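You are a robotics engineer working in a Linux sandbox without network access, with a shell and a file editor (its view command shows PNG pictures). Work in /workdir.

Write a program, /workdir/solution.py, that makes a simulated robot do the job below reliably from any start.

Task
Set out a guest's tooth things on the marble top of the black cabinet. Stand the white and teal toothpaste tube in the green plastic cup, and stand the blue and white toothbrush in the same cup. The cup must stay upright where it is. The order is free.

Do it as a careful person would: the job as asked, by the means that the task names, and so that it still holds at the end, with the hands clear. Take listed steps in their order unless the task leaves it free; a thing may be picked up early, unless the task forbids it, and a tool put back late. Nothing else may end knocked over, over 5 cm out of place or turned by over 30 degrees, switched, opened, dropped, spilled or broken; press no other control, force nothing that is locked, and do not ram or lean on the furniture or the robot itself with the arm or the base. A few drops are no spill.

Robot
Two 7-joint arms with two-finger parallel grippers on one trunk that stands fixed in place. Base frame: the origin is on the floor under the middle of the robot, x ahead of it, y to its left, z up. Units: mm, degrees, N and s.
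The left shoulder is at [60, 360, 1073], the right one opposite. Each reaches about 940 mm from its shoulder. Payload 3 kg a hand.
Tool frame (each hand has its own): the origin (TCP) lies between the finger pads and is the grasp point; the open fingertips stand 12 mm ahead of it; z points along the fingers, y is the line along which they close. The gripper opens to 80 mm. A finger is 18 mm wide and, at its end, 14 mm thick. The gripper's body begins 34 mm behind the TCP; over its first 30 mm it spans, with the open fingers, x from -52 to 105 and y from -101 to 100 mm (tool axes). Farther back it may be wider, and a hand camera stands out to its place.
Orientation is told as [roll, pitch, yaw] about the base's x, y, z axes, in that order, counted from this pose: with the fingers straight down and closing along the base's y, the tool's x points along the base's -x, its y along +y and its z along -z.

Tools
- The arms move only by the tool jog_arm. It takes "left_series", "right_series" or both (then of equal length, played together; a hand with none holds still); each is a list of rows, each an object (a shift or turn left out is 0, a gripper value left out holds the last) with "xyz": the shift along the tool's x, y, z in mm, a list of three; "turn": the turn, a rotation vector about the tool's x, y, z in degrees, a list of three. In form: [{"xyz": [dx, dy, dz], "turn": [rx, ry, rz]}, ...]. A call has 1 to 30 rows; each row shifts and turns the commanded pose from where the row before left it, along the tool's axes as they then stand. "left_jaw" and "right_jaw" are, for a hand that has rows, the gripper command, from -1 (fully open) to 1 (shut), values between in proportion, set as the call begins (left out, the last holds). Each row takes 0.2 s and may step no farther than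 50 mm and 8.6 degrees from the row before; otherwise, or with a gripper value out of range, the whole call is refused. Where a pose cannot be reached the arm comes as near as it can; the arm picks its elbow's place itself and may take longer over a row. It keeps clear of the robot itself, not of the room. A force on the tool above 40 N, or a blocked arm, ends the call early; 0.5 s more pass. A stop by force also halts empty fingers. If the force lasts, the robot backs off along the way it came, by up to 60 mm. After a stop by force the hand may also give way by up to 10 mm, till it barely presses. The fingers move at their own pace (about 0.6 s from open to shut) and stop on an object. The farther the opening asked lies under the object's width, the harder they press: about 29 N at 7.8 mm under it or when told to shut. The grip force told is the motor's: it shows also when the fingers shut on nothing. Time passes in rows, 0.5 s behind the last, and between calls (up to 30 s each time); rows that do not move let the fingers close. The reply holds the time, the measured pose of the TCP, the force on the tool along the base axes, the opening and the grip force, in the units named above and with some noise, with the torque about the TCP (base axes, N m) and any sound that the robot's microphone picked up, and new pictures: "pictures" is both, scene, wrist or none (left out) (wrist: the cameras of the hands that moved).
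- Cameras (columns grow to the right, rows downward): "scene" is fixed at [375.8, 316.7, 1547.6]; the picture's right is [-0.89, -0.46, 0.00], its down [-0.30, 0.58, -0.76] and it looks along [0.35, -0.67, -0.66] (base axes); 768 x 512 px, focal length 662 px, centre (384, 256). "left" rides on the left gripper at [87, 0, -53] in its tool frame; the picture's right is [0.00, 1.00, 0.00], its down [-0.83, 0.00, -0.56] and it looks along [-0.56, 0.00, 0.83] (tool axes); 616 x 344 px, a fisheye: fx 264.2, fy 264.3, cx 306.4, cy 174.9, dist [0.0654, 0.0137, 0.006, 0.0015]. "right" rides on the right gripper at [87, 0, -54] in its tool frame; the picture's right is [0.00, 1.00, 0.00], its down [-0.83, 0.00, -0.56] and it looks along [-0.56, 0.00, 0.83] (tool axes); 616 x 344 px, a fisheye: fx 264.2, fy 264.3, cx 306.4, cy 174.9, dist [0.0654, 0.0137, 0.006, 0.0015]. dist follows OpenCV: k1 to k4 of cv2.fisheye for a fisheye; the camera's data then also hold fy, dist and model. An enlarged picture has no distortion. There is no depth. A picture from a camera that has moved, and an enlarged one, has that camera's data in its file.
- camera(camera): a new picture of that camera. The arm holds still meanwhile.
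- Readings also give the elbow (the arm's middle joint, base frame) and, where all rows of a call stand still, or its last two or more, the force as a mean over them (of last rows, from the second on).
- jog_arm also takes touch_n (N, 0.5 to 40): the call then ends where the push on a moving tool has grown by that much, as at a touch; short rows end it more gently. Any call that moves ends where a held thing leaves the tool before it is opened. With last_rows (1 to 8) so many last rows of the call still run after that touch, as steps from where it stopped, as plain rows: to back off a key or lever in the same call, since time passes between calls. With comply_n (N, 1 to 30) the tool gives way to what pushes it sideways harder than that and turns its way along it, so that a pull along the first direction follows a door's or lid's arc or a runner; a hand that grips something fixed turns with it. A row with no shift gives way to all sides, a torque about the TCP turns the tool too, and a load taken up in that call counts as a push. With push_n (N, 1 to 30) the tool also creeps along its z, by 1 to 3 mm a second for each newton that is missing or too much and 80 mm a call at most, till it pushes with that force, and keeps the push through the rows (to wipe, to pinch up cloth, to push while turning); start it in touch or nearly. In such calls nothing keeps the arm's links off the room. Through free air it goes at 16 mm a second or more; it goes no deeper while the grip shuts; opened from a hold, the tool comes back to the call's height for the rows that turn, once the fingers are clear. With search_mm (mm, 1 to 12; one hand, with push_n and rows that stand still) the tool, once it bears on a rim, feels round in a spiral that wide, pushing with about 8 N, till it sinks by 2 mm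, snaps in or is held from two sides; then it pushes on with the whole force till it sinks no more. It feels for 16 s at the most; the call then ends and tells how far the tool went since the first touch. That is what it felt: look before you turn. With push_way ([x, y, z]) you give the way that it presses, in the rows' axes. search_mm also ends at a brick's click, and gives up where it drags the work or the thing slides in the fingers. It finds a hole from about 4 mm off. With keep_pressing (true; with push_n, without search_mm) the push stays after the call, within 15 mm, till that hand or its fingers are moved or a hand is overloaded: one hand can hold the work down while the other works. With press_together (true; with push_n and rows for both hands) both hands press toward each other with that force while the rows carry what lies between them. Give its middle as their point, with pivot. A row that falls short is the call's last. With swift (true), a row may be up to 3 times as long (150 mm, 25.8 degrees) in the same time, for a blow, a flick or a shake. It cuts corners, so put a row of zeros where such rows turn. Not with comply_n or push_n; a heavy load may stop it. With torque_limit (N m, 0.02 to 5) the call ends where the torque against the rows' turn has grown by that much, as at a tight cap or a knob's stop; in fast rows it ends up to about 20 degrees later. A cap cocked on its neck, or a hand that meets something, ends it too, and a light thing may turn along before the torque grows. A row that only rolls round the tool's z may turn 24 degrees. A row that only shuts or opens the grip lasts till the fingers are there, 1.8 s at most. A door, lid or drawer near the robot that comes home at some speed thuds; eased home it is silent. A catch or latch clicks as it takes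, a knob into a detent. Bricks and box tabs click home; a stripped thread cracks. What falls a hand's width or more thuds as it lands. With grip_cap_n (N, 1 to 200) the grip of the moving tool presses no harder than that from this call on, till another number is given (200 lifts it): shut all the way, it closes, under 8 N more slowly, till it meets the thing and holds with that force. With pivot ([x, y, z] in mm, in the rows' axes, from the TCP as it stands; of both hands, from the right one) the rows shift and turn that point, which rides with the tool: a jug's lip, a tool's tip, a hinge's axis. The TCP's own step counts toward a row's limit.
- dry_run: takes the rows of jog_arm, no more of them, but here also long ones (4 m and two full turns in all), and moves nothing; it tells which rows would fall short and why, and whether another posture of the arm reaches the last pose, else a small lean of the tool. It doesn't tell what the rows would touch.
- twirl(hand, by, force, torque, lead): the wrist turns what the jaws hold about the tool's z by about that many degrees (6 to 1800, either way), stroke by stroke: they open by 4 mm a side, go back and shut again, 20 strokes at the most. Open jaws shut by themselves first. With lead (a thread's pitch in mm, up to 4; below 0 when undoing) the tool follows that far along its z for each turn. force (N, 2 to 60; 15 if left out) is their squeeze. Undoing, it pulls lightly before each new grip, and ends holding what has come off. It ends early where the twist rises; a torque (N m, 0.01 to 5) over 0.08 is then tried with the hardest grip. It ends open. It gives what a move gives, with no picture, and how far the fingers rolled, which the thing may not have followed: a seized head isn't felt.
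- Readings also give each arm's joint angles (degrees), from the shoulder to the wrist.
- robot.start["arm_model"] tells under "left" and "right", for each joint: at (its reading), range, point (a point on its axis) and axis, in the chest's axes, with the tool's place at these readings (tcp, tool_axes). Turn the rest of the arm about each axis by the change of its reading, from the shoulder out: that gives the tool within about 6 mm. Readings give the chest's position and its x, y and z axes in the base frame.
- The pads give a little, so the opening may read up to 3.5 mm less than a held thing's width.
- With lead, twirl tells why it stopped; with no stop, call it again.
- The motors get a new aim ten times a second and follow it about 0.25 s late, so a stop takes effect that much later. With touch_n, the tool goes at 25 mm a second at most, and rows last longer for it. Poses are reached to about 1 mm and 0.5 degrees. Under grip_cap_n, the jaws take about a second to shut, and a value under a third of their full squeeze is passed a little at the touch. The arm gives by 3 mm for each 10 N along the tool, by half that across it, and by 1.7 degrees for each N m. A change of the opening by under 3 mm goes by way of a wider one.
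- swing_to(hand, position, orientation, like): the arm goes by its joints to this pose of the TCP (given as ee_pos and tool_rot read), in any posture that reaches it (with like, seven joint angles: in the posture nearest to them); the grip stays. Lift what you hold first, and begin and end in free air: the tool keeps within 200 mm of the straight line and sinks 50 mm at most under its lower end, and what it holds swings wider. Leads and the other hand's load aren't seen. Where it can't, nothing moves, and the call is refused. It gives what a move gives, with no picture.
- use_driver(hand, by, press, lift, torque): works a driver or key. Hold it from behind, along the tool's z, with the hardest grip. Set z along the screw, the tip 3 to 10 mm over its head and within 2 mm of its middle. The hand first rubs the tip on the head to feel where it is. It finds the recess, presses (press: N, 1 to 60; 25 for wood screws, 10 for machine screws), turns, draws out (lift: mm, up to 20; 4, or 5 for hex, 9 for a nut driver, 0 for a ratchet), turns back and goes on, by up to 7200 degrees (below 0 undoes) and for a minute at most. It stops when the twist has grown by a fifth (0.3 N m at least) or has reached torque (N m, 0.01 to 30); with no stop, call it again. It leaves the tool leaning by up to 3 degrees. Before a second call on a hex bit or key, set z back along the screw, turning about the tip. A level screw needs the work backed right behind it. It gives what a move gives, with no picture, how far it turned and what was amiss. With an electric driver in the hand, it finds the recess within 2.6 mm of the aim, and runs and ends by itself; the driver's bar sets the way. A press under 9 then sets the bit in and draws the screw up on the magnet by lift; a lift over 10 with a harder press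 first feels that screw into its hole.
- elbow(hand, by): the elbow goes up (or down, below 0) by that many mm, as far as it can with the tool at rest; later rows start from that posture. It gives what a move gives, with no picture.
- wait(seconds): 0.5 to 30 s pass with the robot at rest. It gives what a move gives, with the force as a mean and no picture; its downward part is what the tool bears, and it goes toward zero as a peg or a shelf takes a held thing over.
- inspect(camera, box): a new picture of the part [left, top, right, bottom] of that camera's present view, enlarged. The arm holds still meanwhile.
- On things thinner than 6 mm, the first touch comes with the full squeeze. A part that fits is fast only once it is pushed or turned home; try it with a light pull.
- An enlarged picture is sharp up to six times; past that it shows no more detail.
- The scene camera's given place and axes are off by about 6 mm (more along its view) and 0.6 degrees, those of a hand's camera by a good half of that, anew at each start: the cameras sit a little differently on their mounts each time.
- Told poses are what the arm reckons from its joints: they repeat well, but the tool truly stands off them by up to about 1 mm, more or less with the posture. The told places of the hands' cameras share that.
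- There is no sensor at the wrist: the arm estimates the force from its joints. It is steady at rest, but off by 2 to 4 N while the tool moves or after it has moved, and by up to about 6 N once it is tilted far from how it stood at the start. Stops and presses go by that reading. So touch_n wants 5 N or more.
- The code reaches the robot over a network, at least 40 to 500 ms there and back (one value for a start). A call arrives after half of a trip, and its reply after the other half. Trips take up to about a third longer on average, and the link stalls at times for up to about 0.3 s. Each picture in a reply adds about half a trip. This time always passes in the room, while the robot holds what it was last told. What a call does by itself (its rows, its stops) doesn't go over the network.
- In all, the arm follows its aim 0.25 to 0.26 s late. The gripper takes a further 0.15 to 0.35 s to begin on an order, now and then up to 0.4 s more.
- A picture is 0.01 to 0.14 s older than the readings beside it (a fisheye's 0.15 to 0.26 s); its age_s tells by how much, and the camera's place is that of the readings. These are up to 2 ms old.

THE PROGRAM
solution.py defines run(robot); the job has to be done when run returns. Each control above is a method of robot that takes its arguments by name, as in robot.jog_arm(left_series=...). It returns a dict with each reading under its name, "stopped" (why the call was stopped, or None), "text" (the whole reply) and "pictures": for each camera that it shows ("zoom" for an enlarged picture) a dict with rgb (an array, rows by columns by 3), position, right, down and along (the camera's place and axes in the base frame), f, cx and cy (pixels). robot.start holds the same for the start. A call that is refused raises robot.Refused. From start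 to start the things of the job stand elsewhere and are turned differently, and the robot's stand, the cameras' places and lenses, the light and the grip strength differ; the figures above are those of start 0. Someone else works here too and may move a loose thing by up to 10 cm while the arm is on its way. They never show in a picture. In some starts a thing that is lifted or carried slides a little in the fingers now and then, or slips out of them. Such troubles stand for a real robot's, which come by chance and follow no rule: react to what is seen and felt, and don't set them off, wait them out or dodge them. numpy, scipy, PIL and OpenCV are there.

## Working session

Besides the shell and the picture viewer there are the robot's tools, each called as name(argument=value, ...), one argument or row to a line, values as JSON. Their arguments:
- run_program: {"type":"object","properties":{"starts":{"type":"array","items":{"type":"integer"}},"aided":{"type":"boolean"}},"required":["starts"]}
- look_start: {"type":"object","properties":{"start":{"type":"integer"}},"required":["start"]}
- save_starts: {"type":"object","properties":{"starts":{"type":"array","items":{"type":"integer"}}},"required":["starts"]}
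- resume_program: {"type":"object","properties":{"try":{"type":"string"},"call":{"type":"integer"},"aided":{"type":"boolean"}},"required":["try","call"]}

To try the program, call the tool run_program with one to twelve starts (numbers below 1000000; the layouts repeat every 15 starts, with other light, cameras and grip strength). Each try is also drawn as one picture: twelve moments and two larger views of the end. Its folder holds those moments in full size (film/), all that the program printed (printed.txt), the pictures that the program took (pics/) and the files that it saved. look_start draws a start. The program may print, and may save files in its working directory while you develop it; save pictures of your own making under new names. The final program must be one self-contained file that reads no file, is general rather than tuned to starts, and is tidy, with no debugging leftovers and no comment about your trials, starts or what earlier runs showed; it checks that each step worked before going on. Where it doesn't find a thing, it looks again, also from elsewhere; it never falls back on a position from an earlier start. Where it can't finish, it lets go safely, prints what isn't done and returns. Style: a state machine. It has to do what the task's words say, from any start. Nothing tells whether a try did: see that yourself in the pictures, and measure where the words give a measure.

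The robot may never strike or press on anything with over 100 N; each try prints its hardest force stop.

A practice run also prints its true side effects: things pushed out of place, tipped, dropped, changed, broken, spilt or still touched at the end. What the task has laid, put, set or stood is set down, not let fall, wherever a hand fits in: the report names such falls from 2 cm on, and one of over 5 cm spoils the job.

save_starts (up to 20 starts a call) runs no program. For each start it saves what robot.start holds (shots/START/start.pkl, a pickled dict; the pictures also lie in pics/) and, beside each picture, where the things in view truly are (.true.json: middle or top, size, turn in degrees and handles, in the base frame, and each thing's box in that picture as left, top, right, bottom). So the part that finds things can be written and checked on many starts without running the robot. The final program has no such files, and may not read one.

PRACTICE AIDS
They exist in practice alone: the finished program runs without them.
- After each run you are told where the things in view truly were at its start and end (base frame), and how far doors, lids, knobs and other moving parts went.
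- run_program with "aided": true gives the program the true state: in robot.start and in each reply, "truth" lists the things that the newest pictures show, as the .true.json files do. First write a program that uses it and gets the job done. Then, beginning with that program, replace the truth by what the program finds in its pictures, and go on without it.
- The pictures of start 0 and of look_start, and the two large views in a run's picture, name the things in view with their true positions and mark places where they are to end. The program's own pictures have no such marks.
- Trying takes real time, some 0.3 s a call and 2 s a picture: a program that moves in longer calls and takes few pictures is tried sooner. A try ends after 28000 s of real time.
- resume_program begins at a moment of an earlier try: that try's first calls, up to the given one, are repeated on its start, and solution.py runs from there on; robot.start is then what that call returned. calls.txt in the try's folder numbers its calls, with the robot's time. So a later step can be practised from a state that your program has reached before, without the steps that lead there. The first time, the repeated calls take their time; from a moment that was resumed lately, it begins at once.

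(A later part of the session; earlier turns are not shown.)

```bash
cd /workdir && cat src/p1_geom.py src/p2_vision.py
```

```text
"""Stand the toothpaste tube and the toothbrush in the green cup.

A state machine takes one thing after the other through search, plan, approach, grip, carry, aim, lower, release
and check. Things are found by fitting their shapes to the coloured parts seen in the pictures. Every path is first
played through on a model of the arms and the room. While one hand works, the camera of the other one watches.
Lengths are in mm; angles are in radians unless a name or a call says otherwise.
"""
from collections import Counter
from contextlib import suppress
from dataclasses import dataclass, field, replace
from enum import Enum, auto
from itertools import islice, product, repeat

import cv2
import numpy as np
from scipy.linalg import block_diag, null_space
from scipy.ndimage import map_coordinates
from scipy.spatial import ConvexHull
from scipy.spatial.distance import cdist
from scipy.spatial.transform import Rotation

HANDS = ("left", "right")
OTHER = {"left": "right", "right": "left"}
OUTWARD = {"left": 1.0, "right": -1.0}
UP = np.array([0.0, 0.0, 1.0])
LEVEL = np.eye(3)[:2]
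NO_BALLS = (np.zeros((0, 3)), np.zeros(0))
FINGERS_DOWN = np.diag([-1.0, 1.0, -1.0])
DEG = np.pi / 180

COUNTER_TOP = 860.0
COUNTER_LENGTH = 1470.0
CUP_FLOOR = 4.0
FULL_OPENING = 80.0
FINGER_TIP = 12.0
FINGER_HALF_WIDTH = 9.0


# ---------------------------------------------------------------------------------------------------------- geometry

def unit(v):
    return v / (np.linalg.norm(v, axis=-1, keepdims=True) + 1e-12)


def heading(angle):
    """The level unit vector at this angle from the base's x."""
    return np.stack([np.cos(angle), np.sin(angle), np.zeros_like(angle)], axis=-1)


def turn(vector):
    """Rotation matrices of rotation vectors."""
    vector = np.asarray(vector, float)
    return Rotation.from_rotvec(vector.reshape(-1, 3)).as_matrix().reshape(vector.shape + (3,))


def turn_vector(matrix):
    return Rotation.from_matrix(matrix.reshape(-1, 3, 3)).as_rotvec().reshape(matrix.shape[:-1])


def turn_between(a, b):
    """The rotation vector that takes unit vector a to b by the shortest way."""
    axis = np.cross(a, b)
    return unit(axis) * np.arctan2(np.linalg.norm(axis, axis=-1), np.sum(a * b, axis=-1))[..., None]


def frame(axes, origin):
    """4 x 4 poses from axes (as columns) and origins."""
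    axes, origin = np.asarray(axes, float), np.asarray(origin, float)
    pose = np.zeros(np.broadcast_shapes(axes.shape[:-2], origin.shape[:-1]) + (4, 4))
    pose[..., :3, :3], pose[..., :3, 3], pose[..., 3, 3] = axes, origin, 1.0
    return pose


def shifted(pose, by):
    return frame(pose[..., :3, :3], pose[..., :3, 3] + by)


def carried(pose, points):
    """Points given in a pose's own frame, in the frame that the pose is given in."""
    return np.asarray(points, float) @ np.swapaxes(pose[..., :3, :3], -1, -2) + pose[..., None, :3, 3]


def waypoint(pose, near_yaw=0.0):
    """A tool pose as [x, y, z, lean about x, lean about y, yaw]. The yaw is unwound to lie closest to near_yaw."""
    lean = turn_between(-UP, pose[..., :3, 2])
    spin = turn(-lean) @ pose[..., :3, :3] @ FINGERS_DOWN
    yaw = np.arctan2(spin[..., 1, 0], spin[..., 0, 0])
    yaw = yaw + 2 * np.pi * np.round((near_yaw - yaw) / (2 * np.pi))
    return np.concatenate([pose[..., :3, 3], lean[..., :2], yaw[..., None]], axis=-1)


def pose_at(way):
    return frame(turn(way[..., 3:] * [1, 1, 0]) @ turn(way[..., 3:] * UP) @ FINGERS_DOWN, way[..., :3])


def corner_distance(a, b):
    """Signed distance from the region where both a and b are below zero."""
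    return np.hypot(np.maximum(a, 0), np.maximum(b, 0)) + np.minimum(np.maximum(a, b), 0)


# ------------------------------------------------------------------------------------------------------------ things

@dataclass(frozen=True)
class Thing:
    """A body with rounded cross-sections. Its frame has the origin at its foot, z along it and x across its width."""
    name: str
    colour: str
    levels: tuple
    half_widths: tuple
    half_depths: tuple
    marks: tuple            # stretches of z that bear the colour all round, and whether it ends at their upper end
    rests_on: tuple         # the levels that can touch the counter

    @property
    def length(self):
        return self.levels[-1]

    def section(self, z):
        return np.interp(z, self.levels, self.half_widths), np.interp(z, self.levels, self.half_depths)

    def middle(self, pose):
        return pose[..., :3, 3] + pose[..., :3, 2] * self.length / 2

    def distance(self, pose, points):
        x, y, z = np.moveaxis((points - pose[:3, 3]) @ pose[:3, :3], -1, 0)
        width, depth = self.section(z)
        across = np.hypot(np.maximum(np.abs(x) - width + depth, 0), y) - depth
        return corner_distance(across, np.maximum(-z, z - self.length))

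    def balls(self):
        """Rows of [x, y, z, radius] that fill the body."""
        z = np.linspace(self.half_depths[0], self.length - self.half_depths[-1], 12)
        width, depth = self.section(z)
        return np.vstack([np.c_[side * (width - depth), 0 * z, z, depth] for side in (-1, 1)])

    def ring(self, z, count=24):
        width, depth = self.section(z)
        return heading(np.arange(count) * 2 * np.pi / count) * [width, depth, 0] + z * UP

    def outline(self, pose):
        return carried(pose, np.vstack([self.ring(0), self.ring(self.length)]))


CUP = Thing("cup", "green", (0, 100), (29, 36), (29, 36), marks=((0, 100, True),), rests_on=(0,))
TUBE = Thing("toothpaste tube", "teal", (0, 40, 55, 135, 165), (17.5, 17.7, 19, 26.5, 27.5), (17.5, 17.7, 17, 6, 1.5),
             marks=((24, 39, False), (161, 165, True)), rests_on=(0, 40, 55, 165))
BRUSH = Thing("toothbrush", "blue", (0, 23, 58, 95, 120, 150, 162, 190), (6, 7, 7.5, 5.4, 4, 4, 6.5, 6.5),
              (4, 4.7, 5, 4, 2.5, 2.5, 6.5, 6.5), marks=((23, 95, True),), rests_on=(0, 58, 150))
THINGS = (TUBE, BRUSH)


@dataclass
class Room:
    """What is known of the room: the counter's height and front edge, the wall on the left and the things' poses."""
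    top: float = COUNTER_TOP
    edge: float | None = None
    wall: float | None = None
    poses: dict = field(default_factory=dict)
    blocked: list = field(default_factory=list)     # spots where the fingers could not get down

    LOW_CLUTTER_FROM, LOW_CLUTTER_HEIGHT, TALL_CLUTTER_FROM = 295.0, 33.0, 470.0

    def note(self, thing, pose):
        """Keep a thing's pose, if there is one, and tell whether there is."""
        if pose is not None:
            self.poses[thing] = pose
        return pose is not None

    def others(self, thing):
        return {other: pose for other, pose in self.poses.items() if other is not thing}

    def on_counter(self, point):
        """Whether a point lies over the counter's front part."""
        return -20 < point[0] - self.edge < self.TALL_CLUTTER_FROM and -20 < self.wall - point[1] < COUNTER_LENGTH

    def in_cup(self, thing):
        return thing in self.poses and CUP.distance(self.poses[CUP], self.poses[thing][:3, 3] + 10 * UP) < 0

    def counter_distance(self, points):
        return corner_distance(self.edge - points[..., 0], points[..., 2] - self.top)

    def clutter_distance(self, points):
        """From the strip of the counter where flat things may lie about."""
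        return corner_distance(self.edge + self.LOW_CLUTTER_FROM - points[..., 0],
                               points[..., 2] - self.top - self.LOW_CLUTTER_HEIGHT)

    def wall_distance(self, points):
        """From the side wall and from the bottles and the shelf along the back."""
        return np.minimum(self.wall - points[..., 1], self.edge + self.TALL_CLUTTER_FROM - points[..., 0])


# ------------------------------------------------------------------------------------------------------------ vision

# The range of hues, and how clearly the colour counts at some saturations. The brush is of a deeper blue than cloth.
COLOURS = {"green": ((68, 148), (0.08, 0.17), (0, 1)),
           "teal": ((150, 202), (0.09, 0.2), (0, 1)),
           "blue": ((211, 245), (0.16, 0.26, 0.4, 0.48), (0, 0.4, 0.45, 1))}
COLOURED = 0.35                                     # the clearness from which a pixel belongs to a patch
PATCH_AREAS = {CUP: (1500, 16000), TUBE: (30, 3000), BRUSH: (150, 2200)}
SURE = {CUP: 0.62, TUBE: 0.5, BRUSH: 0.55}          # the quality of fit from which a thing counts as found
LIKELY = 0.35                                       # the same for a thing that is where it is expected
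SLOPES = {CUP: ((90,), ()),                         # degrees: resting on the counter alone, and propped up
          TUBE: ((90, -8), (8, 22, 38, 54, 70)),
          BRUSH: ((0,), (-12, 12, 30, 45, 60))}
AIM_ERROR = 0.4 * DEG                               # by which a camera may look otherwise than it is told to
CUP_HEEL = 2.0                                      # height of the rounding at the cup's foot
PAD_OUTLINE = np.array([[9, -0.5, 8.5], [9, 8.5, 8.4], [9, 8.9, -6.5], [9, 7.6, -6.8], [-9, 8.1, -6.2], [-9, 0.1, -6.0]])


def ramp(value, low, high):
    return np.clip((value - low) / (high - low), 0, 1)


def sample(image, pixels):
    """An image's values at [column, row] places; zero outside it."""
    return map_coordinates(image, [pixels[..., 1], pixels[..., 0]], order=1, prefilter=False)


def climb(score, mean, spread, rounds=8, count=160):
    """The vector that scores highest, sought by ever closer sampling from about this spread round a first one."""
    random, shape = np.random.default_rng(0), spread * np.eye(len(mean))
    for _ in range(rounds):
        trials = mean + random.standard_normal((count, len(shape))) @ shape
        trials[0] = mean
        elite = trials[np.argsort(-score(trials), kind="stable")[:count // 8]]
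        shape = np.vstack([0.9 * (elite - elite.mean(axis=0)) / np.sqrt(len(elite)), 0.3 * (elite - mean)[:1],
                           0.4 * np.linalg.qr(shape, mode="r")])
        mean = np.average(elite, axis=0, weights=np.arange(len(elite), 0, -1) ** 2)
    return mean


@dataclass
class Camera:
    """A pinhole or fisheye camera. Its pose has x to the picture's right, y down and z along the view."""
    pose: np.ndarray
    focal: np.ndarray
    centre: np.ndarray
    size: np.ndarray
    fisheye: np.ndarray | None

    @classmethod
    def of(cls, picture):
        pose = frame(np.transpose([picture[axis] for axis in ("right", "down", "along")]), picture["position"])
        return cls(pose, np.array([picture["f"], picture.get("fy", picture["f"])]),
                   np.array([picture["cx"], picture["cy"]]) - 0.5, np.array(picture["rgb"].shape[1::-1]),
                   picture["dist"] if picture.get("model") == "fisheye" else None)

    @property
    def place(self):
        return self.pose[:3, 3]

    def bent(self, angle):
        return angle * np.polyval([*self.fisheye[::-1], 1.0], angle ** 2)

    def project(self, points):
        local = (points - self.place) @ self.pose[:3, :3]
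        flat, depth = local[..., :2], local[..., 2:]
        if self.fisheye is None:
            return self.centre + self.focal * flat / np.maximum(depth, 1.0)
        return self.centre + self.focal * unit(flat) * self.bent(
            np.arctan2(np.linalg.norm(flat, axis=-1, keepdims=True), depth))

    def at_height(self, pixels, z):
        """Where the rays through these pixels come down to a height."""
        flat = (pixels - self.centre) / self.focal
        if self.fisheye is not None:
            angles = np.linspace(0, 85 * DEG, 400)
            flat = unit(flat) * np.tan(np.interp(np.linalg.norm(flat, axis=-1, keepdims=True), self.bent(angles), angles))
        ray = flat @ self.pose[:3, :2].T + self.pose[:3, 2]
        return self.place + ray * (z - self.place[2]) / np.minimum(ray[..., 2:], -1e-6)

    def covers(self, pixels):
        return np.all((pixels >= 0) & (pixels <= self.size - 1), axis=-1)

    def scale(self, point):
        """Pixels to a mm at a point."""
        return self.focal[0] / np.linalg.norm(point - self.place)


def in_sight(place, points, screens, others):
    """Which points are hidden from a place neither by balls (centres, radii) nor by the other things."""
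    centres, radii = screens
    rays = points - place
    along = np.clip(rays @ (centres - place).T / np.sum(rays ** 2, axis=1)[:, None], 0, 1)
    free = np.all(np.linalg.norm(along[..., None] * rays[:, None] + place - centres, axis=2) > radii, axis=1)
    sight = points[:, None] - unit(rays)[:, None] * np.arange(0, 240, 3.0)[:, None]
    for thing, pose in others.items():
        blocked = thing.distance(pose, sight) < 0
        if thing is CUP:
            blocked = (blocked[:, 1:] != blocked[:, :-1]) & (sight[:, 1:, 2] < pose[2, 3] + CUP.length)
        free &= ~blocked.any(axis=1)
    return free


class View:
    """A white-balanced picture with its camera, and balls that fill the parts of the robot that may hide things."""

    def __init__(self, rgb, camera, screens=NO_BALLS):
        self.camera, self.screens, self.masks = camera, screens, {}
        pixels = rgb[::4, ::4].reshape(-1, 3) + 1.0
        pale = pixels[(pixels.max(axis=1) < 250) & (pixels.min(axis=1) > 0.55 * pixels.max(axis=1))]
        cast = np.ones(3)
        if len(pale) > 100:
            pale = pale[pale[:, 1] >= np.percentile(pale[:, 1], 60)]
            cast = np.median(pale / pale[:, 1:2], axis=0)
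        balanced = np.minimum(rgb * (cast.max() / cast), 255).astype(np.float32)
        self.hue, self.saturation, self.value = cv2.split(
            cv2.cvtColor(cv2.GaussianBlur(balanced, (0, 0), 0.7), cv2.COLOR_RGB2HSV))
        self.shade = np.log(self.value + 8)

    def mask(self, colour, blur=0.0):
        """How clearly each pixel has a colour, from 0 to 1, blurred by so many pixels."""
        blur = round(min(blur, 16) * 2) / 2
        if (colour, blur) not in self.masks:
            (low, high), *curve = COLOURS[colour]
            mask = ((self.hue > low) & (self.hue < high)) * np.interp(self.saturation, *curve).astype(np.float32)
            self.masks[colour, blur] = cv2.GaussianBlur(mask * ramp(self.saturation * self.value, 5, 10), (0, 0), blur + 0.1)
        return self.masks[colour, blur]

    def patches(self, thing, room):
        """The pixels of each patch that has a thing's colour and size, largest first."""
        _, labels, stats, centres = cv2.connectedComponentsWithStats(np.uint8(self.mask(thing.colour, 0.5) > COLOURED))
        for label in 1 + np.argsort(-stats[1:, cv2.CC_STAT_AREA])[:40]:
            spot = self.camera.at_height(centres[label], room.top + 60)
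            pixels = stats[label, cv2.CC_STAT_AREA]
            smallest, largest = PATCH_AREAS[thing]
            if pixels > 7 and smallest < pixels / self.camera.scale(spot) ** 2 < largest:
                yield np.argwhere(labels == label)[:, ::-1]


def cup_probes(eye, margin):
    """Points just inside and just outside the cup's outline, as seen from a point in its own frame."""
    rings = np.vstack([CUP.ring(CUP_HEEL, 48), CUP.ring(CUP.length, 48)])
    axes = turn(turn_between(UP, unit(-eye)))
    local = (rings - eye) @ axes
    corners = ConvexHull(local[:, :2] / local[:, 2:]).vertices
    corners = rings[np.r_[corners, corners[0]]]
    run = np.r_[0, np.cumsum(np.linalg.norm(np.diff(unit(corners - eye), axis=0), axis=1))]
    outline = np.transpose([np.interp(np.arange(72) / 72 * run[-1], run, column) for column in corners.T])
    outward = unit(np.cross(np.roll(outline, -1, axis=0) - np.roll(outline, 1, axis=0), outline - eye))
    return [np.vstack([outline + side * step * margin * outward for step in (1.2, 3)]) for side in (-1, 1)]


def probes(thing, pose, place, margin):
    """Points in a thing's frame that show its colour when seen from a place, and points close by that do not."""
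    eye = (place - pose[:3, 3]) @ pose[:3, :3]
    if thing is CUP:
        return cup_probes(eye, margin)

    def skin(levels, angles):
        z, angle = (grid.ravel() for grid in np.meshgrid(levels, angles))
        width, depth = thing.section(z)
        point = heading(np.arctan2(eye[1] / depth, eye[0] / width) + angle)
        return point * np.c_[width, depth, 0 * z] + np.outer(z, UP), unit(point * np.c_[depth, width, 0 * z])

    front = np.arcsin(np.linspace(-0.88, 0.88, 8))
    coloured, plain = [np.zeros((0, 3))], [np.zeros((0, 3))]
    for low, high, ends_sharply in thing.marks:
        half_width, half_depth = thing.section(high)
        edge_on = np.linalg.norm(unit(eye - high * UP) * [half_depth / half_width, 1, 0]) < 0.2
        if not edge_on:
            levels = np.linspace(low + 1, high - 1, int(np.clip((high - low) / 7, 3, 10)))
            sides, outward = skin(levels, np.array([-90, 90]) * DEG)
            steps = margin * np.array([1.2, 2.5])
            coloured.append(skin(levels, front)[0])
            plain += [sides + step * outward for step in steps]
            plain.append(skin(np.r_[low - steps, high + steps] if ends_sharply else low - steps, front)[0])
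    return np.vstack(coloured), np.vstack(plain)


def share_seen(thing, pose, camera, screens, room):
    """The share of a thing's coloured parts that a camera can see."""
    points = carried(pose, probes(thing, pose, camera.place, 1.0)[0])
    seen = in_sight(camera.place, points, screens, room.others(thing)) & camera.covers(camera.project(points))
    return seen.sum() / max(len(points), 48)


class Match:
    """How well poses near a given one agree with one view: 1 where all probes in sight show what they should."""

    def __init__(self, thing, pose, view, others, blur):
        self.camera = camera = view.camera
        scale = camera.scale(thing.middle(pose))
        self.mask = view.mask(thing.colour, blur * scale)
        seen = []
        for points in probes(thing, pose, camera.place, blur + 1 / scale):
            placed = carried(pose, points)
            seen.append(points[in_sight(camera.place, placed, view.screens, others) & camera.covers(camera.project(placed))])
        self.count, plain = map(len, seen)
        self.points = np.vstack(seen)
        self.weights = np.r_[np.full(self.count, 1 / max(self.count, 1)), np.full(plain, -1 / max(plain, 8))]

    def __call__(self, poses):
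        return sample(self.mask, self.camera.project(carried(poses, self.points))) @ self.weights


def judge(thing, pose, views, room, blur):
    """A function that rates poses near this one by all the views, each of which may see them somewhat shifted."""
    matches = [Match(thing, pose, view, room.others(thing), blur) for view in views]
    total = max(sum(match.count for match in matches), 8)
    return lambda poses, shifts=repeat(0): sum(
        match.count / total * match(shifted(poses, shift)) for match, shift in zip(matches, shifts))


def disagreements(views, point, slide):
    """Rows of shifts, one for each view, that errors of aim may cause and that no sliding of the point explains."""
    rays = [point - view.camera.place for view in views]
    errors = block_diag(*[AIM_ERROR * np.linalg.norm(ray) * null_space(ray[None]).T for ray in rays])
    return null_space(np.tile(slide, len(views)) @ np.linalg.pinv(errors)).T @ errors


def fit(thing, pose, views, room, slide, twist=(), pivot=None, blurs=(5, 2, 0.7), tie=0.01):
    """Fit a thing's pose to views. Gives the pose and its quality, from 0 to 1.

    slide and twist are rows of shifts and of rotation vectors (about the pivot) that span the search. tie is what a
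    step of one row's size must gain in quality to be worth taking.
    """
    if not views:
        return pose, 0.0
    pivot = thing.middle(pose) if pivot is None else pivot
    moves = block_diag(slide, np.reshape(twist, (-1, 3)), disagreements(views, thing.middle(pose), slide))
    amounts = np.zeros(len(moves))
    limits = np.where(np.arange(len(moves)) < len(slide) + len(twist), np.inf, 2.0)

    def moved(by):
        shift, spin, *view_shifts = np.split(np.clip(by, -limits, limits) @ moves, 2 + len(views), axis=-1)
        return frame(turn(spin), pivot + shift - turn(spin) @ pivot) @ pose, view_shifts

    for blur in blurs:
        rate = judge(thing, moved(amounts)[0], views, room, blur)
        amounts = climb(lambda by: rate(*moved(by)) - tie / max(blur, 1) ** 1.5 * np.sum(by ** 2, axis=-1),
                        amounts, (blur / blurs[0]) ** 0.6)
    best, shifts = moved(amounts)
    return best, float(judge(thing, best, views, room, 0.7)(best, shifts))


def resting(thing, level, point, bearing, slope, top):
    """The pose of a thing that touches the counter, rises at a slope towards a bearing and has a level over a point."""
    along = heading(bearing) * np.cos(slope) + UP * np.sin(slope)
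    across = heading(bearing + 90 * DEG)
    pose = frame(np.c_[across, np.cross(along, across), along], point - level * along)
    lowest = carried(pose, np.vstack([thing.ring(z) for z in thing.rests_on]))[:, 2].min()
    return shifted(pose, (top - lowest) * UP)


def likely_spots(thing, view, room):
    """A few spots on the counter where a view shows a thing's colour."""
    spots = []
    for pixels in view.patches(thing, room):
        spot = view.camera.at_height(pixels.mean(axis=0), room.top + 30)
        if room.on_counter(spot) and all(np.linalg.norm(spot - other) > 50 for other in spots):
            spots.append(spot)
    return spots[:3]


def guesses(thing, view, room):
    """Poses that would explain the patches in a view, each with whether the thing rests on the counter alone."""
    def at_level(pixels, level, slope):
        height = carried(resting(thing, 0, np.zeros(3), 0.0, slope, room.top), [level * UP])[0, 2]
        return view.camera.at_height(pixels, height)

    def ends(points):
        direction = np.linalg.svd(points - points.mean(axis=0), full_matrices=False)[2][0]
        return points.mean(axis=0) + np.outer(np.percentile((points - points.mean(axis=0)) @ direction, [1, 99]), direction)

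    free_slopes, propped_slopes = SLOPES[thing]
    for pixels in islice(view.patches(thing, room), 6):
        for slope, way in product(np.radians(free_slopes + propped_slopes), (1, -1)):
            if way < 0 and slope > 89 * DEG:
                continue
            low, high, _ = thing.marks[-1]
            if thing is BRUSH:
                first, last = (at_level(end, level, slope) for end, level in zip(ends(pixels)[::way], (low, high)))
            else:
                first, last = ends(at_level(pixels, (low + high) / 2, slope))[::way]
            bearing = np.arctan2(*(last - first)[1::-1]) + (0 if thing is BRUSH else 90 * DEG)
            pose = resting(thing, (low + high) / 2, (first + last) / 2, bearing, slope, room.top)
            if room.on_counter(thing.middle(pose)):
                yield pose, round(slope / DEG) in free_slopes


def head_shows(pose, views):
    """How clearly the brush's white neck and head stand out from the counter where this pose has them."""
    across, along = np.meshgrid(np.arange(-9.0, 9.1, 0.75), np.arange(124.0, 188.0, 2))
    points = carried(pose, np.stack([across, 0 * across + 2, along], axis=-1))
    found = []
    for view in views:
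        profiles = sample(view.shade, view.camera.project(points))
        wiggle = np.abs(np.diff(profiles, axis=1)).sum(axis=1) - np.abs(profiles[:, -1] - profiles[:, 0])
        seen = view.camera.covers(view.camera.project(points)).all(axis=1) & in_sight(
            view.camera.place, points.mean(axis=1), view.screens, {})
        found.append(np.where(seen, np.tanh(wiggle), 0.35).mean())
    return np.mean(found)


def identify(thing, views, room):
    """The pose of a thing that explains these enlarged views best, and its quality; None and 0 if none does well."""
    ranked = sorted((guess for view in views for guess in guesses(thing, view, room)),
                    key=lambda guess: -judge(thing, guess[0], views, room, 2.5)(guess[0]) * (1.3 if guess[1] else 1))
    known = [(room.poses[thing], True)] if thing in room.poses else []
    best, best_merit = (None, 0.0), -np.inf
    for guess, free in known + ranked[:6]:
        if free:
            pose, quality = fit(thing, guess, views, room, 6 * LEVEL, () if thing is CUP else 6 * DEG * UP, tie=0.003)
        else:
            pose, quality = fit(thing, guess, views, room, 4 * np.eye(3), 7 * DEG * np.eye(3))
            quality *= 0.8
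        quality *= ramp(np.mean([share_seen(thing, pose, view.camera, view.screens, room) for view in views]), 0.2, 0.75)
        merit = quality + (head_shows(pose, views) if thing is BRUSH else 0)
        if quality > SURE[thing] and merit > best_merit:
            best, best_merit = (pose, quality), merit
    return best


def tube_in_cup(expected, views, room):
    """The pose of the tube as it stands or leans in the cup, or None."""
    leans = np.vstack([np.zeros(3), 11 * DEG * heading(np.arange(0, 360, 45) * DEG)])
    spins = turn(np.outer(np.arange(0, 180, 30) * DEG, UP))
    starts = frame(turn(leans)[:, None] @ spins @ expected[:3, :3], expected[:3, 3] - 50 * np.cross(leans, UP)[:, None])
    start = max(starts.reshape(-1, 4, 4), key=lambda pose: judge(TUBE, pose, views, room, 6)(pose))
    pose, quality = max((fit(TUBE, guess, views, room, 2 * LEVEL, 6 * DEG * np.eye(3), pivot=guess[:3, 3], blurs=(7, 3, 0.7))
                         for guess in (expected, start)), key=lambda result: result[1])
    return pose if quality > LIKELY else None


def blue_in_cup(view, cup):
    """Whether the brush's blue grip shows inside the cup's rim and ends about there."""
    pixels = np.argwhere(cv2.erode(view.mask(BRUSH.colour), np.ones((3, 3))) > COLOURED)[:, ::-1]
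    off_centre = np.linalg.norm((view.camera.at_height(pixels, cup[2, 3] + CUP.length) - cup[:3, 3])[:, :2], axis=1)
    return np.sum(off_centre < CUP.half_widths[-1] - 2) / view.camera.scale(CUP.middle(cup)) ** 2 > 12


def brightening(view, points):
    """In a grid of points: the row at which the picture turns from dark to light most clearly, and by how much."""
    pixels = view.camera.project(points)
    profile = np.median(sample(view.shade, pixels), axis=1)
    seen = view.camera.covers(pixels).all(axis=1)
    rise = (profile[6:] - profile[:-6]) * (seen[6:] & seen[:-6])
    first = np.argmax(rise > 0.7 * rise.max())
    return points[first + np.argmax(rise[first:first + 6]) + 3, 0], rise.max()


def find_edge(view, top):
    """The x of the counter's front edge, where the dark cabinet gives way to marble, or None."""
    x, y = np.meshgrid(np.arange(350, 800, 3.0), view.camera.place[1] + np.arange(-200, 201, 20), indexing="ij")
    point, rise = brightening(view, np.stack([x, y, 0 * x + top], axis=-1))
    return point[0] if rise > 0.3 else None


def find_wall(view):
    """The y of the wall on the left, where the dark floor ends, or None."""
    y, x = np.meshgrid(np.arange(520, 1400, 8.0), view.camera.place[0] + np.arange(0, 101, 10), indexing="ij")
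    point, rise = brightening(view, np.stack([x, y, 0 * x], axis=-1))
    return point[1] - 15 if rise > 0.15 else None


def mount_error(view, tool, opening):
    """How far a hand's camera sits from its told place (in its own axes), by the dark finger pads in its picture."""
    camera = view.camera
    share = np.linspace(0.15, 0.85, 6)[:, None, None]
    points, normals = [], []
    for side in (-1, 1):
        corners = carried(tool, (PAD_OUTLINE + [0, opening / 2, 0]) * [1, side, 1])
        run = unit(np.diff(camera.project(corners), axis=0))
        points.append(corners[:-1] + share * np.diff(corners, axis=0))
        normals.append(np.broadcast_to(side * run[:, ::-1] * [1, -1], (len(share),) + run.shape))
    points, normals = np.reshape(points, (-1, 3)), np.reshape(normals, (-1, 2))

    def contrast(errors, reach):
        shade = cv2.GaussianBlur(view.shade, (0, 0), reach * 0.7)
        pixels = camera.project(points - (errors @ camera.pose[:3, :3].T)[:, None])
        return np.tanh(sample(shade, pixels + reach * normals) - sample(shade, pixels - reach * normals)).mean(axis=1)

    grid = np.array(list(product(np.arange(-9.0, 9.1), np.arange(-9.0, 9.1), np.arange(-20.0, 20.1))))
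    return climb(lambda errors: contrast(errors, 1.0), grid[contrast(grid, 2.0).argmax()], 0.7)
```

```bash
cd /workdir && cat src/p3_plan.py
```

```text
# ---------------------------------------------------------------------------------------------------------- planning

HAND_BALLS = np.array(
    [[0, y, z, 21] for y in range(-80, 81, 20) for z in (-55, -80)]
    + [[-40, 0, -62, 18], [-40, 0, -76, 18], [94, 0, -69, 21], [62, 0, -86, 12], [0, -88, -104, 13], [0, 62, -122, 28]]
    + [[0, 0, z, 49] for z in (-140, -175, -210, -245)], float)
FINGER_BALLS = np.array([[-3, 7, 5, 7], [3, 7, 5, 7], [-3, 7, -5, 7], [3, 7, -5, 7], [0, 18, -22, 11]], float)

ABOVE_ALL = 260.0           # the height over the counter from which a hand meets none of the things
HOVER = 70.0                # of the tool over its grip, before it goes down
LIFT = 46.0                 # things are carried low and well in from the counter's edge, in case they slip
SAFE_FROM_EDGE = 190.0
OVER_RIM = 18.0             # of a thing's foot, before it goes into the cup
BESIDE_CUP = 75.0           # from a thing's place in the cup to where it is first looked at in the hand
BACK_OFF = 65.0
ELBOW_ROOM = 260.0          # round a thing that is set aside
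APPROACH_PLAY, RELEASE_PLAY = 30.0, 16.0            # by which the open fingers are wider than the thing
OFF_CENTRE = {TUBE: 6.0, BRUSH: 19.5}
UPPER_LEVELS = {TUBE: {140: 0.0, 147: 0.8, 128: 0.3}, BRUSH: {128: 0.0, 140: 0.4, 121: 0.3}}
ANY_LEVEL = {thing: {level: abs(level - thing.length / 2) / 40 for level in range(12, thing.length - 5, 14)}
             for thing in THINGS}
HOVERING, GRIPPING, LIFTED, BESIDE, OVER = 3, 4, 6, -4, -3         # waypoints of a route that picks and places


class Arm:
    """Kinematics of one arm, for many postures at once."""
    MOST_STRETCHED = 30 * DEG

    def __init__(self, start, hand):
        model = start["arm_model"][hand]
        chest = frame(np.transpose(start["chest axes"]), start["chest position"])
        self.at = np.radians(model["at"])
        self.low, self.high = np.radians(model["range"]).T
        self.low[3] = self.MOST_STRETCHED
        self.points = carried(chest, model["point"])
        self.axes = unit(np.array(model["axis"]) @ chest[:3, :3].T)
        self.tool = chest @ frame(np.transpose(model["tool_axes"]), model["tcp"])

    def forward(self, joints):
        """The tool's pose, and a point and the axis of each joint."""
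        pose, points, axes = np.tile(np.eye(4), (len(joints), 1, 1)), [], []
        for point, axis, angle in zip(self.points, self.axes, (joints - self.at).T):
            points.append(pose[:, :3, :3] @ point + pose[:, :3, 3])
            axes.append(pose[:, :3, :3] @ axis)
            spin = turn(angle[:, None] * axis)
            pose = pose @ frame(spin, point - spin @ point)
        return pose @ self.tool, np.stack(points, axis=1), np.stack(axes, axis=1)

    def step(self, joints, goal):
        """The postures that reach nearby goals with the least motion, as the arm itself picks them."""
        for _ in range(2):
            tool, points, axes = self.forward(joints)
            rates = np.concatenate([np.cross(axes, tool[:, None, :3, 3] - points) / 1000, axes], axis=2)
            error = np.c_[(goal - tool)[:, :3, 3] / 1000, turn_vector(goal[:, :3, :3] @ tool[:, :3, :3].swapaxes(1, 2))]
            effort = np.linalg.solve(rates.swapaxes(1, 2) @ rates + 1e-5 * np.eye(6), error[..., None])
            joints = joints + np.clip((rates @ effort)[..., 0], -0.5, 0.5)
        return joints

    def body(self, joints, opening):
        """The tool's pose, and centres and radii of balls that fill fingers (first), hand and arm."""
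        tool, points, axes = self.forward(joints)
        shoulder, upper, elbow, wrist, flange = (points[:, i] for i in (1, 2, 3, 5, 6))
        forearm = axes[:, 4] * np.sign(np.sum(axes[:, 4] * (wrist - elbow), axis=1))[:, None]
        links = [((shoulder + upper) / 2, 75), (upper, 70), (elbow + 55 * axes[:, 3], 68), (elbow - 55 * axes[:, 3], 68),
                 (wrist - 310 * forearm, 65), (wrist - 230 * forearm, 62), (wrist - 160 * forearm + 40 * axes[:, 5], 58),
                 (wrist - 80 * forearm + 75 * axes[:, 5], 52), (wrist + 75 * axes[:, 5], 60), (wrist, 62),
                 ((wrist + flange) / 2, 58)]
        finger = FINGER_BALLS[:, :3] + np.multiply.outer(np.broadcast_to(opening, len(joints)), [[0, 0.5, 0]])
        centres = [carried(tool, finger), carried(tool, finger * [1, -1, 1]), carried(tool, HAND_BALLS[:, :3]),
                   np.stack([centre for centre, _ in links], axis=1)]
        radii = np.r_[FINGER_BALLS[:, 3], FINGER_BALLS[:, 3], HAND_BALLS[:, 3], [radius for _, radius in links]]
        return tool, np.concatenate(centres, axis=1), radii

    def balls(self, joints, opening):
        """Centres and radii of all the balls of one or several postures."""
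        _, centres, radii = self.body(np.reshape(joints, (-1, 7)), opening)
        return centres.reshape(-1, 3), np.tile(radii, len(centres))


def shortfall(value, wanted):
    """A cost that grows from 0 to 1 as a value sinks from what is wanted to zero."""
    return np.maximum(1 - value / wanted, 0) ** 2


def opening_for(width, play):
    return np.minimum(width + play, FULL_OPENING)


def arms_apart(centres, radii, balls):
    """For each posture of one arm: how far its large balls keep from these balls, beyond a safe distance."""
    large, other_large = radii > 20, balls[1] > 20
    apart = cdist(centres[:, large].reshape(-1, 3), balls[0][other_large]) - balls[1][other_large]
    return (apart.min(axis=1, initial=np.inf).reshape(len(centres), large.sum()) - radii[large]).min(axis=1) - 35


@dataclass
class Routes:
    """Alternative routes of one hand, grown leg by leg. Those that the arm cannot follow freely drop out."""
    arm: Arm
    room: Room
    keep_off: tuple         # centres and radii of balls that the other arm takes up
    joints: np.ndarray      # per route: the posture at each waypoint
    ways: np.ndarray        # per route: its waypoints
    width: np.ndarray       # per route: the handled thing's width between the fingers
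    hold: np.ndarray        # per route: that thing's pose in the tool's frame
    goal: np.ndarray        # per route: the pose in which it is set down
    cost: np.ndarray

    PER_ROUTE = ("joints", "ways", "width", "hold", "goal", "cost")

    def __len__(self):
        return len(self.cost)

    def __getitem__(self, index):
        return replace(self, **{name: getattr(self, name)[index] for name in self.PER_ROUTE})

    def __add__(self, other):
        return replace(self, **{name: np.concatenate([getattr(self, name), getattr(other, name)])
                                for name in self.PER_ROUTE})

    def cheapest(self, count):
        return self[np.argsort(self.cost)[:count]]

    def best(self):
        """The cheapest route on its own, or None."""
        return self[np.argmin(self.cost)] if len(self) else None

    def pose(self, index=-1):
        return pose_at(self.ways[..., index, :])

    def branch(self, count):
        """Each route count times, and the number of each copy."""
        return self[np.repeat(np.arange(len(self)), count)], np.tile(np.arange(count), len(self))

    def dearer(self, by):
        return replace(self, cost=self.cost + by)

    def ending_clear_of(self, balls):
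        _, centres, radii = self.arm.body(self.joints[:, -1], FULL_OPENING)
        gap = arms_apart(centres, radii, balls)
        return self.dearer(6 * shortfall(gap, 60))[gap > 25]

    def shift(self, by, **how):
        """Add a straight leg without a turn."""
        return self.through([waypoint(shifted(self.pose(), by), self.ways[:, -1, 5])], **how)

    def travel(self, goals, **how):
        """Add three legs to the goal poses: straight or over the top, and with the wrist turning either way round."""
        start = self.ways[:, -1]
        near = waypoint(goals, start[:, 5])
        far = near.copy()
        far[:, 5] -= 2 * np.pi * np.sign(near[:, 5] - start[:, 5])
        worth_it = np.abs(far[:, 5]) < 250 * DEG
        routes, start, goal = self + self[worth_it], np.r_[start, start[worth_it]], np.r_[near, far[worth_it]]
        up, over = start.copy(), goal.copy()
        up[:, 2] = over[:, 2] = np.maximum(np.maximum(start[:, 2], goal[:, 2]), self.room.top + ABOVE_ALL)
        return (routes + routes.dearer(0.5)).through([np.r_[start, up], np.r_[goal, over], np.r_[goal, goal]], **how)

    def through(self, waypoints, **how):
        routes, kept = self, np.arange(len(self))
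        for goal in waypoints:
            joints, cost = routes.play(goal[kept], **how)
            routes = replace(routes, joints=np.concatenate([routes.joints, joints[:, None]], axis=1),
                             ways=np.concatenate([routes.ways, goal[kept, None]], axis=1), cost=routes.cost + cost)
            routes, kept = routes[np.isfinite(cost)], kept[np.isfinite(cost)]
        return routes

    def play(self, goal, load=None, target=None, close=False):
        """Follow one leg. Gives the postures at its end and the costs, which are infinite where it fails.

        load is the thing in the hand and target the one that the fingers go round. On a close leg the fingers and the
        load are meant to come near the counter and the cup.
        """
        start, joints = self.ways[:, -1], self.joints[:, -1].copy()
        span, opening = goal - start, opening_for(self.width, RELEASE_PLAY if load else APPROACH_PLAY)
        steps = np.ceil(np.maximum(np.linalg.norm(span[:, :3], axis=1) / 35, np.linalg.norm(span[:, 3:], axis=1) / 0.2))
        motion, worst = np.zeros(len(self)), np.zeros(len(self))
        for step in range(1, int(steps.max(initial=0)) + 1):
            live = np.flatnonzero((steps >= step) & np.isfinite(worst))
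            if not len(live):
                break
            aim = pose_at(start[live] + span[live] * (step / steps[live, None]))
            after = self.arm.step(joints[live], aim)
            stride = np.abs(after - joints[live]).max(axis=1)
            tool, centres, radii = self.arm.body(after, opening[live])
            slack = np.minimum(after - self.arm.low, self.arm.high - after).min(axis=1)
            gap, risk = self.hand_gap(centres, radii, load, target, close)
            if load and not close:
                load_gap, load_risk = self.load_gap(load, tool @ self.hold[live])
                gap, risk = np.minimum(gap, load_gap), risk + load_risk
            cost = 12 * shortfall(slack, 25 * DEG) + 6 * shortfall(gap, 25) + risk
            astray = np.linalg.norm((tool - aim)[:, :3, 3], axis=1) > 2
            cost[astray | (stride > 0.6) | (slack < 3 * DEG) | (gap < (1 if close else 4))] = np.inf
            joints[live], motion[live], worst[live] = after, motion[live] + stride, np.maximum(worst[live], cost)
        return joints, worst + 0.3 * motion

    def hand_gap(self, centres, radii, load, target, close):
        """The least clearance of the arm, and a cost for coming low over the clutter."""
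        room, fingers = self.room, 2 * len(FINGER_BALLS)
        rest = slice(fingers if close else 0, None)
        gaps = [room.wall_distance(centres) - radii - 10, (room.counter_distance(centres) - radii)[:, rest] - 6,
                arms_apart(centres, radii, self.keep_off)[:, None]]
        for thing, pose in room.others(load).items():
            gap = thing.distance(pose, centres) - radii
            gaps.append(3 * gap[:, fingers:] if thing is target else gap)
        low = (room.clutter_distance(centres) - radii)[:, rest].min(axis=1)
        return np.hstack(gaps).min(axis=1), 2 * shortfall(low, 10)

    def load_gap(self, load, poses):
        """The least clearance of the carried thing, and a cost for being low over the clutter or beyond the counter."""
        room, balls = self.room, load.balls()
        centres = carried(poses, balls[:, :3])
        gaps = [room.wall_distance(centres), room.counter_distance(centres)]
        gaps += [thing.distance(pose, centres) for thing, pose in room.others(load).items()]
        low = (room.clutter_distance(centres) - balls[:, 3]).min(axis=1)
        risk = 2 * shortfall(low, 10) + 3 * shortfall(load.middle(poses)[:, 0] - room.edge, 110)
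        return (np.min(gaps, axis=0) - balls[:, 3]).min(axis=1), risk


def grips(thing, room, levels):
    """Ways to take a thing at these levels (each with a cost), as tool poses, widths and costs."""
    pose = room.poses[thing]
    across, normal, along = pose[:3, :3].T
    closings = [(normal, 1, 0.0), (across, 0, 2.5)] if thing is TUBE else [(unit(np.cross(UP, along)), 0, 0.0)]
    found = []
    for closing, dimension, closing_cost in closings:
        down = unit(closing[2] * closing - UP)
        for y, tip, (level, level_cost) in product((closing, -closing), np.arange(-50, 51, 10) * DEG, levels.items()):
            z = turn(tip * y) @ down
            x = np.cross(y, z)
            lean, angle = np.arccos(np.clip(-z[2], -1, 1)), turn_between(z, -along) @ y
            spot, width = pose[:3, 3] + level * along, 2 * thing.section(level)[dimension]
            fingers = FINGER_TIP * -z[2] + FINGER_HALF_WIDTH * abs(x[2]) + opening_for(width, APPROACH_PLAY) / 2 * abs(y[2])
            too_low = room.top + fingers - spot[2]
            camera_on_axis = -55 * DEG < angle < -5 * DEG
            blocked = any(np.linalg.norm((spot - other)[:2]) < 22 for other in room.blocked)
            if lean > (22 if too_low > 0 else 50) * DEG or camera_on_axis or blocked:
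                continue
            cost = closing_cost + level_cost + (lean / ((7 if too_low > 0 else 25) * DEG)) ** 2 + 1.5 * (angle < -0.1)
            found.append((frame(np.c_[x, y, z], spot + z * max(too_low, 0) / z[2]), width, cost))
    return [np.array(column) for column in zip(*found)]


def off_the_cup(thing, room):
    """The level shift that frees a thing which lies or leans against the cup."""
    balls, cup = thing.balls(), room.poses[CUP]
    centres = carried(room.poses[thing], balls[:, :3])
    gaps = CUP.distance(cup, centres) - balls[:, 3]
    return unit((centres[gaps.argmin()] - cup[:3, 3]) * [1, 1, 0]) * max(16 - gaps.min(), 0)


def plan_pick(routes, thing, levels):
    """Extend a hand's route: over the thing (three legs), down to it, up with it, and in from the counter's edge."""
    pose = routes.room.poses[thing]
    options = grips(thing, routes.room, levels)
    if not options:
        return routes[:0]
    tools, widths, costs = options
    routes, _ = routes.branch(len(tools))
    routes = replace(routes, width=widths, hold=np.linalg.inv(tools) @ pose, cost=costs)
    routes = routes.travel(shifted(tools, HOVER * UP)).shift(-HOVER * UP, target=thing, close=True)
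    routes = routes.shift(LIFT / 2 * UP + off_the_cup(thing, routes.room), load=thing, close=True)
    too_near_edge = max(routes.room.edge + SAFE_FROM_EDGE - thing.middle(pose)[0], 0.0)
    routes, which = routes.branch(3)
    inward = too_near_edge * which / 2
    return routes.dearer((too_near_edge - inward) / 15).shift(np.outer(inward, [1, 0, 0]) + LIFT / 2 * UP, load=thing)


def places_in_cup(thing, room):
    """Upright poses of a thing on the cup's floor, the sides to come from, and costs.

    The tube stands off centre with its flat to the brush's side, so that it leaves a gap there.
    """
    floor = room.poses[CUP][:3, 3] + CUP_FLOOR * UP
    axes = turn(np.outer(np.arange(0, 360, 15) * DEG, UP))
    inside = [other for other in THINGS if other is not thing and room.in_cup(other)]
    if not inside:
        brush_side = heading(np.copysign(90 * DEG, room.poses.get(BRUSH, room.poses[CUP])[1, 3] - floor[1]))
        facing = axes[:, :, 1] @ brush_side
        off = -np.sign(facing)[:, None] * axes[:, :, 1] if thing is TUBE else brush_side
        poses = frame(axes, floor + OFF_CENTRE[thing] * off)
        sides = unit((thing.middle(room.poses[thing]) - poses[:, :3, 3]) * [1, 1, 0])
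        return poses, sides, 12 * (1 - facing ** 2) * (thing is TUBE)
    other, balls, sides = inside[0], thing.balls(), heading(np.arange(0, 360, 10) * DEG)
    poses = frame(axes[:, None], floor + OFF_CENTRE[thing] * sides)
    gaps = other.distance(room.poses[other], carried(poses, balls[:, :3])) - balls[:, 3]
    entry = other.distance(room.poses[other], carried(poses, np.outer(np.arange(90, 200, 10), UP))) - balls[0, 3]
    costs = shortfall(gaps.min(axis=2), 5) + 6 * shortfall(entry.min(axis=2), 14)
    widest = costs.argmin(axis=1)
    return poses[np.arange(len(axes)), widest], sides[widest], costs.min(axis=1)


def places_in_the_open(thing, room):
    """Resting poses of a thing on free parts of the counter, best on the side from which it is to go into the cup."""
    cup = room.poses[CUP][:3, 3]
    handiest = cup + ELBOW_ROOM * unit(places_in_cup(thing, room)[1].mean(axis=0))
    spots = np.array([[room.edge + SAFE_FROM_EDGE - 30, room.wall - along, room.top]
                      for along in np.linspace(ELBOW_ROOM, COUNTER_LENGTH - ELBOW_ROOM, 9)])
    costs = np.linalg.norm(spots - handiest, axis=1) / 100
    costs += sum(30 * shortfall(other.distance(pose, spots), ELBOW_ROOM) for other, pose in room.others(thing).items())
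    choices = list(product(np.argsort(costs)[:4], range(0, 360, 36), SLOPES[thing][0]))
    poses = np.array([resting(thing, thing.length / 2, spots[spot], bearing * DEG, slope * DEG, room.top)
                      for spot, bearing, slope in choices])
    return poses, np.zeros((len(poses), 3)), np.array([costs[spot] for spot, _, _ in choices])


def plan_place(routes, thing, places):
    """Extend routes that hold a thing: beside one of the places (three legs), over it, down, and away."""
    poses, sides, costs = places(thing, routes.room)
    routes, which = routes.branch(len(poses))
    routes = replace(routes, goal=poses[which]).dearer(costs[which])
    tools = routes.goal @ np.linalg.inv(routes.hold)
    away = np.linalg.norm((routes.pose() @ routes.hold - routes.goal)[:, :2, 3], axis=1, keepdims=True)
    rise = CUP.length - CUP_FLOOR + OVER_RIM if places is places_in_cup else LIFT
    beside = shifted(tools, rise * UP + np.minimum(away, BESIDE_CUP) * sides[which])
    sensible = tools[:, 2, 2] < np.sin(12 * DEG)
    routes = routes[sensible].travel(beside[sensible], load=thing)
    routes = routes.shift((routes.goal - routes.pose() @ routes.hold)[:, :3, 3] * [1, 1, 0], load=thing)
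    routes = routes.shift(-rise * UP, load=thing, close=True)
    return routes.shift(way_out(routes.pose()), load=thing, close=True)


def way_out(tool):
    """The shift that takes open fingers off a thing."""
    return BACK_OFF * (0.25 * UP - tool[..., :3, 2])


def plan_view(routes, mount, spot, elevation, rate):
    """Extend a hand's route to where its camera looks at a spot. rate gives a cost for a pose of the camera."""
    azimuth, raised, distance = (grid.ravel() for grid in np.meshgrid(
        np.arange(-120, 121, 15) * DEG, np.array([-10, 0, 12]) * DEG, [290.0, 360.0, 450.0, 560.0]))
    slope = elevation + raised
    place = spot - distance[:, None] * (heading(azimuth) * np.cos(slope)[:, None] - np.outer(np.sin(slope), UP))
    clear_of_fingers = 10 * DEG
    pitch = 90 * DEG - slope + clear_of_fingers - np.arccos(mount[2, 2])
    axes = turn(np.outer(azimuth, UP)) @ turn(np.outer(-pitch, [0, 1, 0])) @ FINGERS_DOWN
    tools = frame(axes, place - axes @ mount[:3, 3])
    costs = (raised / (15 * DEG)) ** 2 + ((distance - 320) / 130) ** 2
    costs += [rate(camera) if camera[2, 3] > routes.room.top + ABOVE_ALL else np.inf for camera in tools @ mount]
    usable = np.isfinite(costs)
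    routes, _ = routes.branch(usable.sum())
    return routes.dearer(costs[usable]).travel(tools[usable])
```

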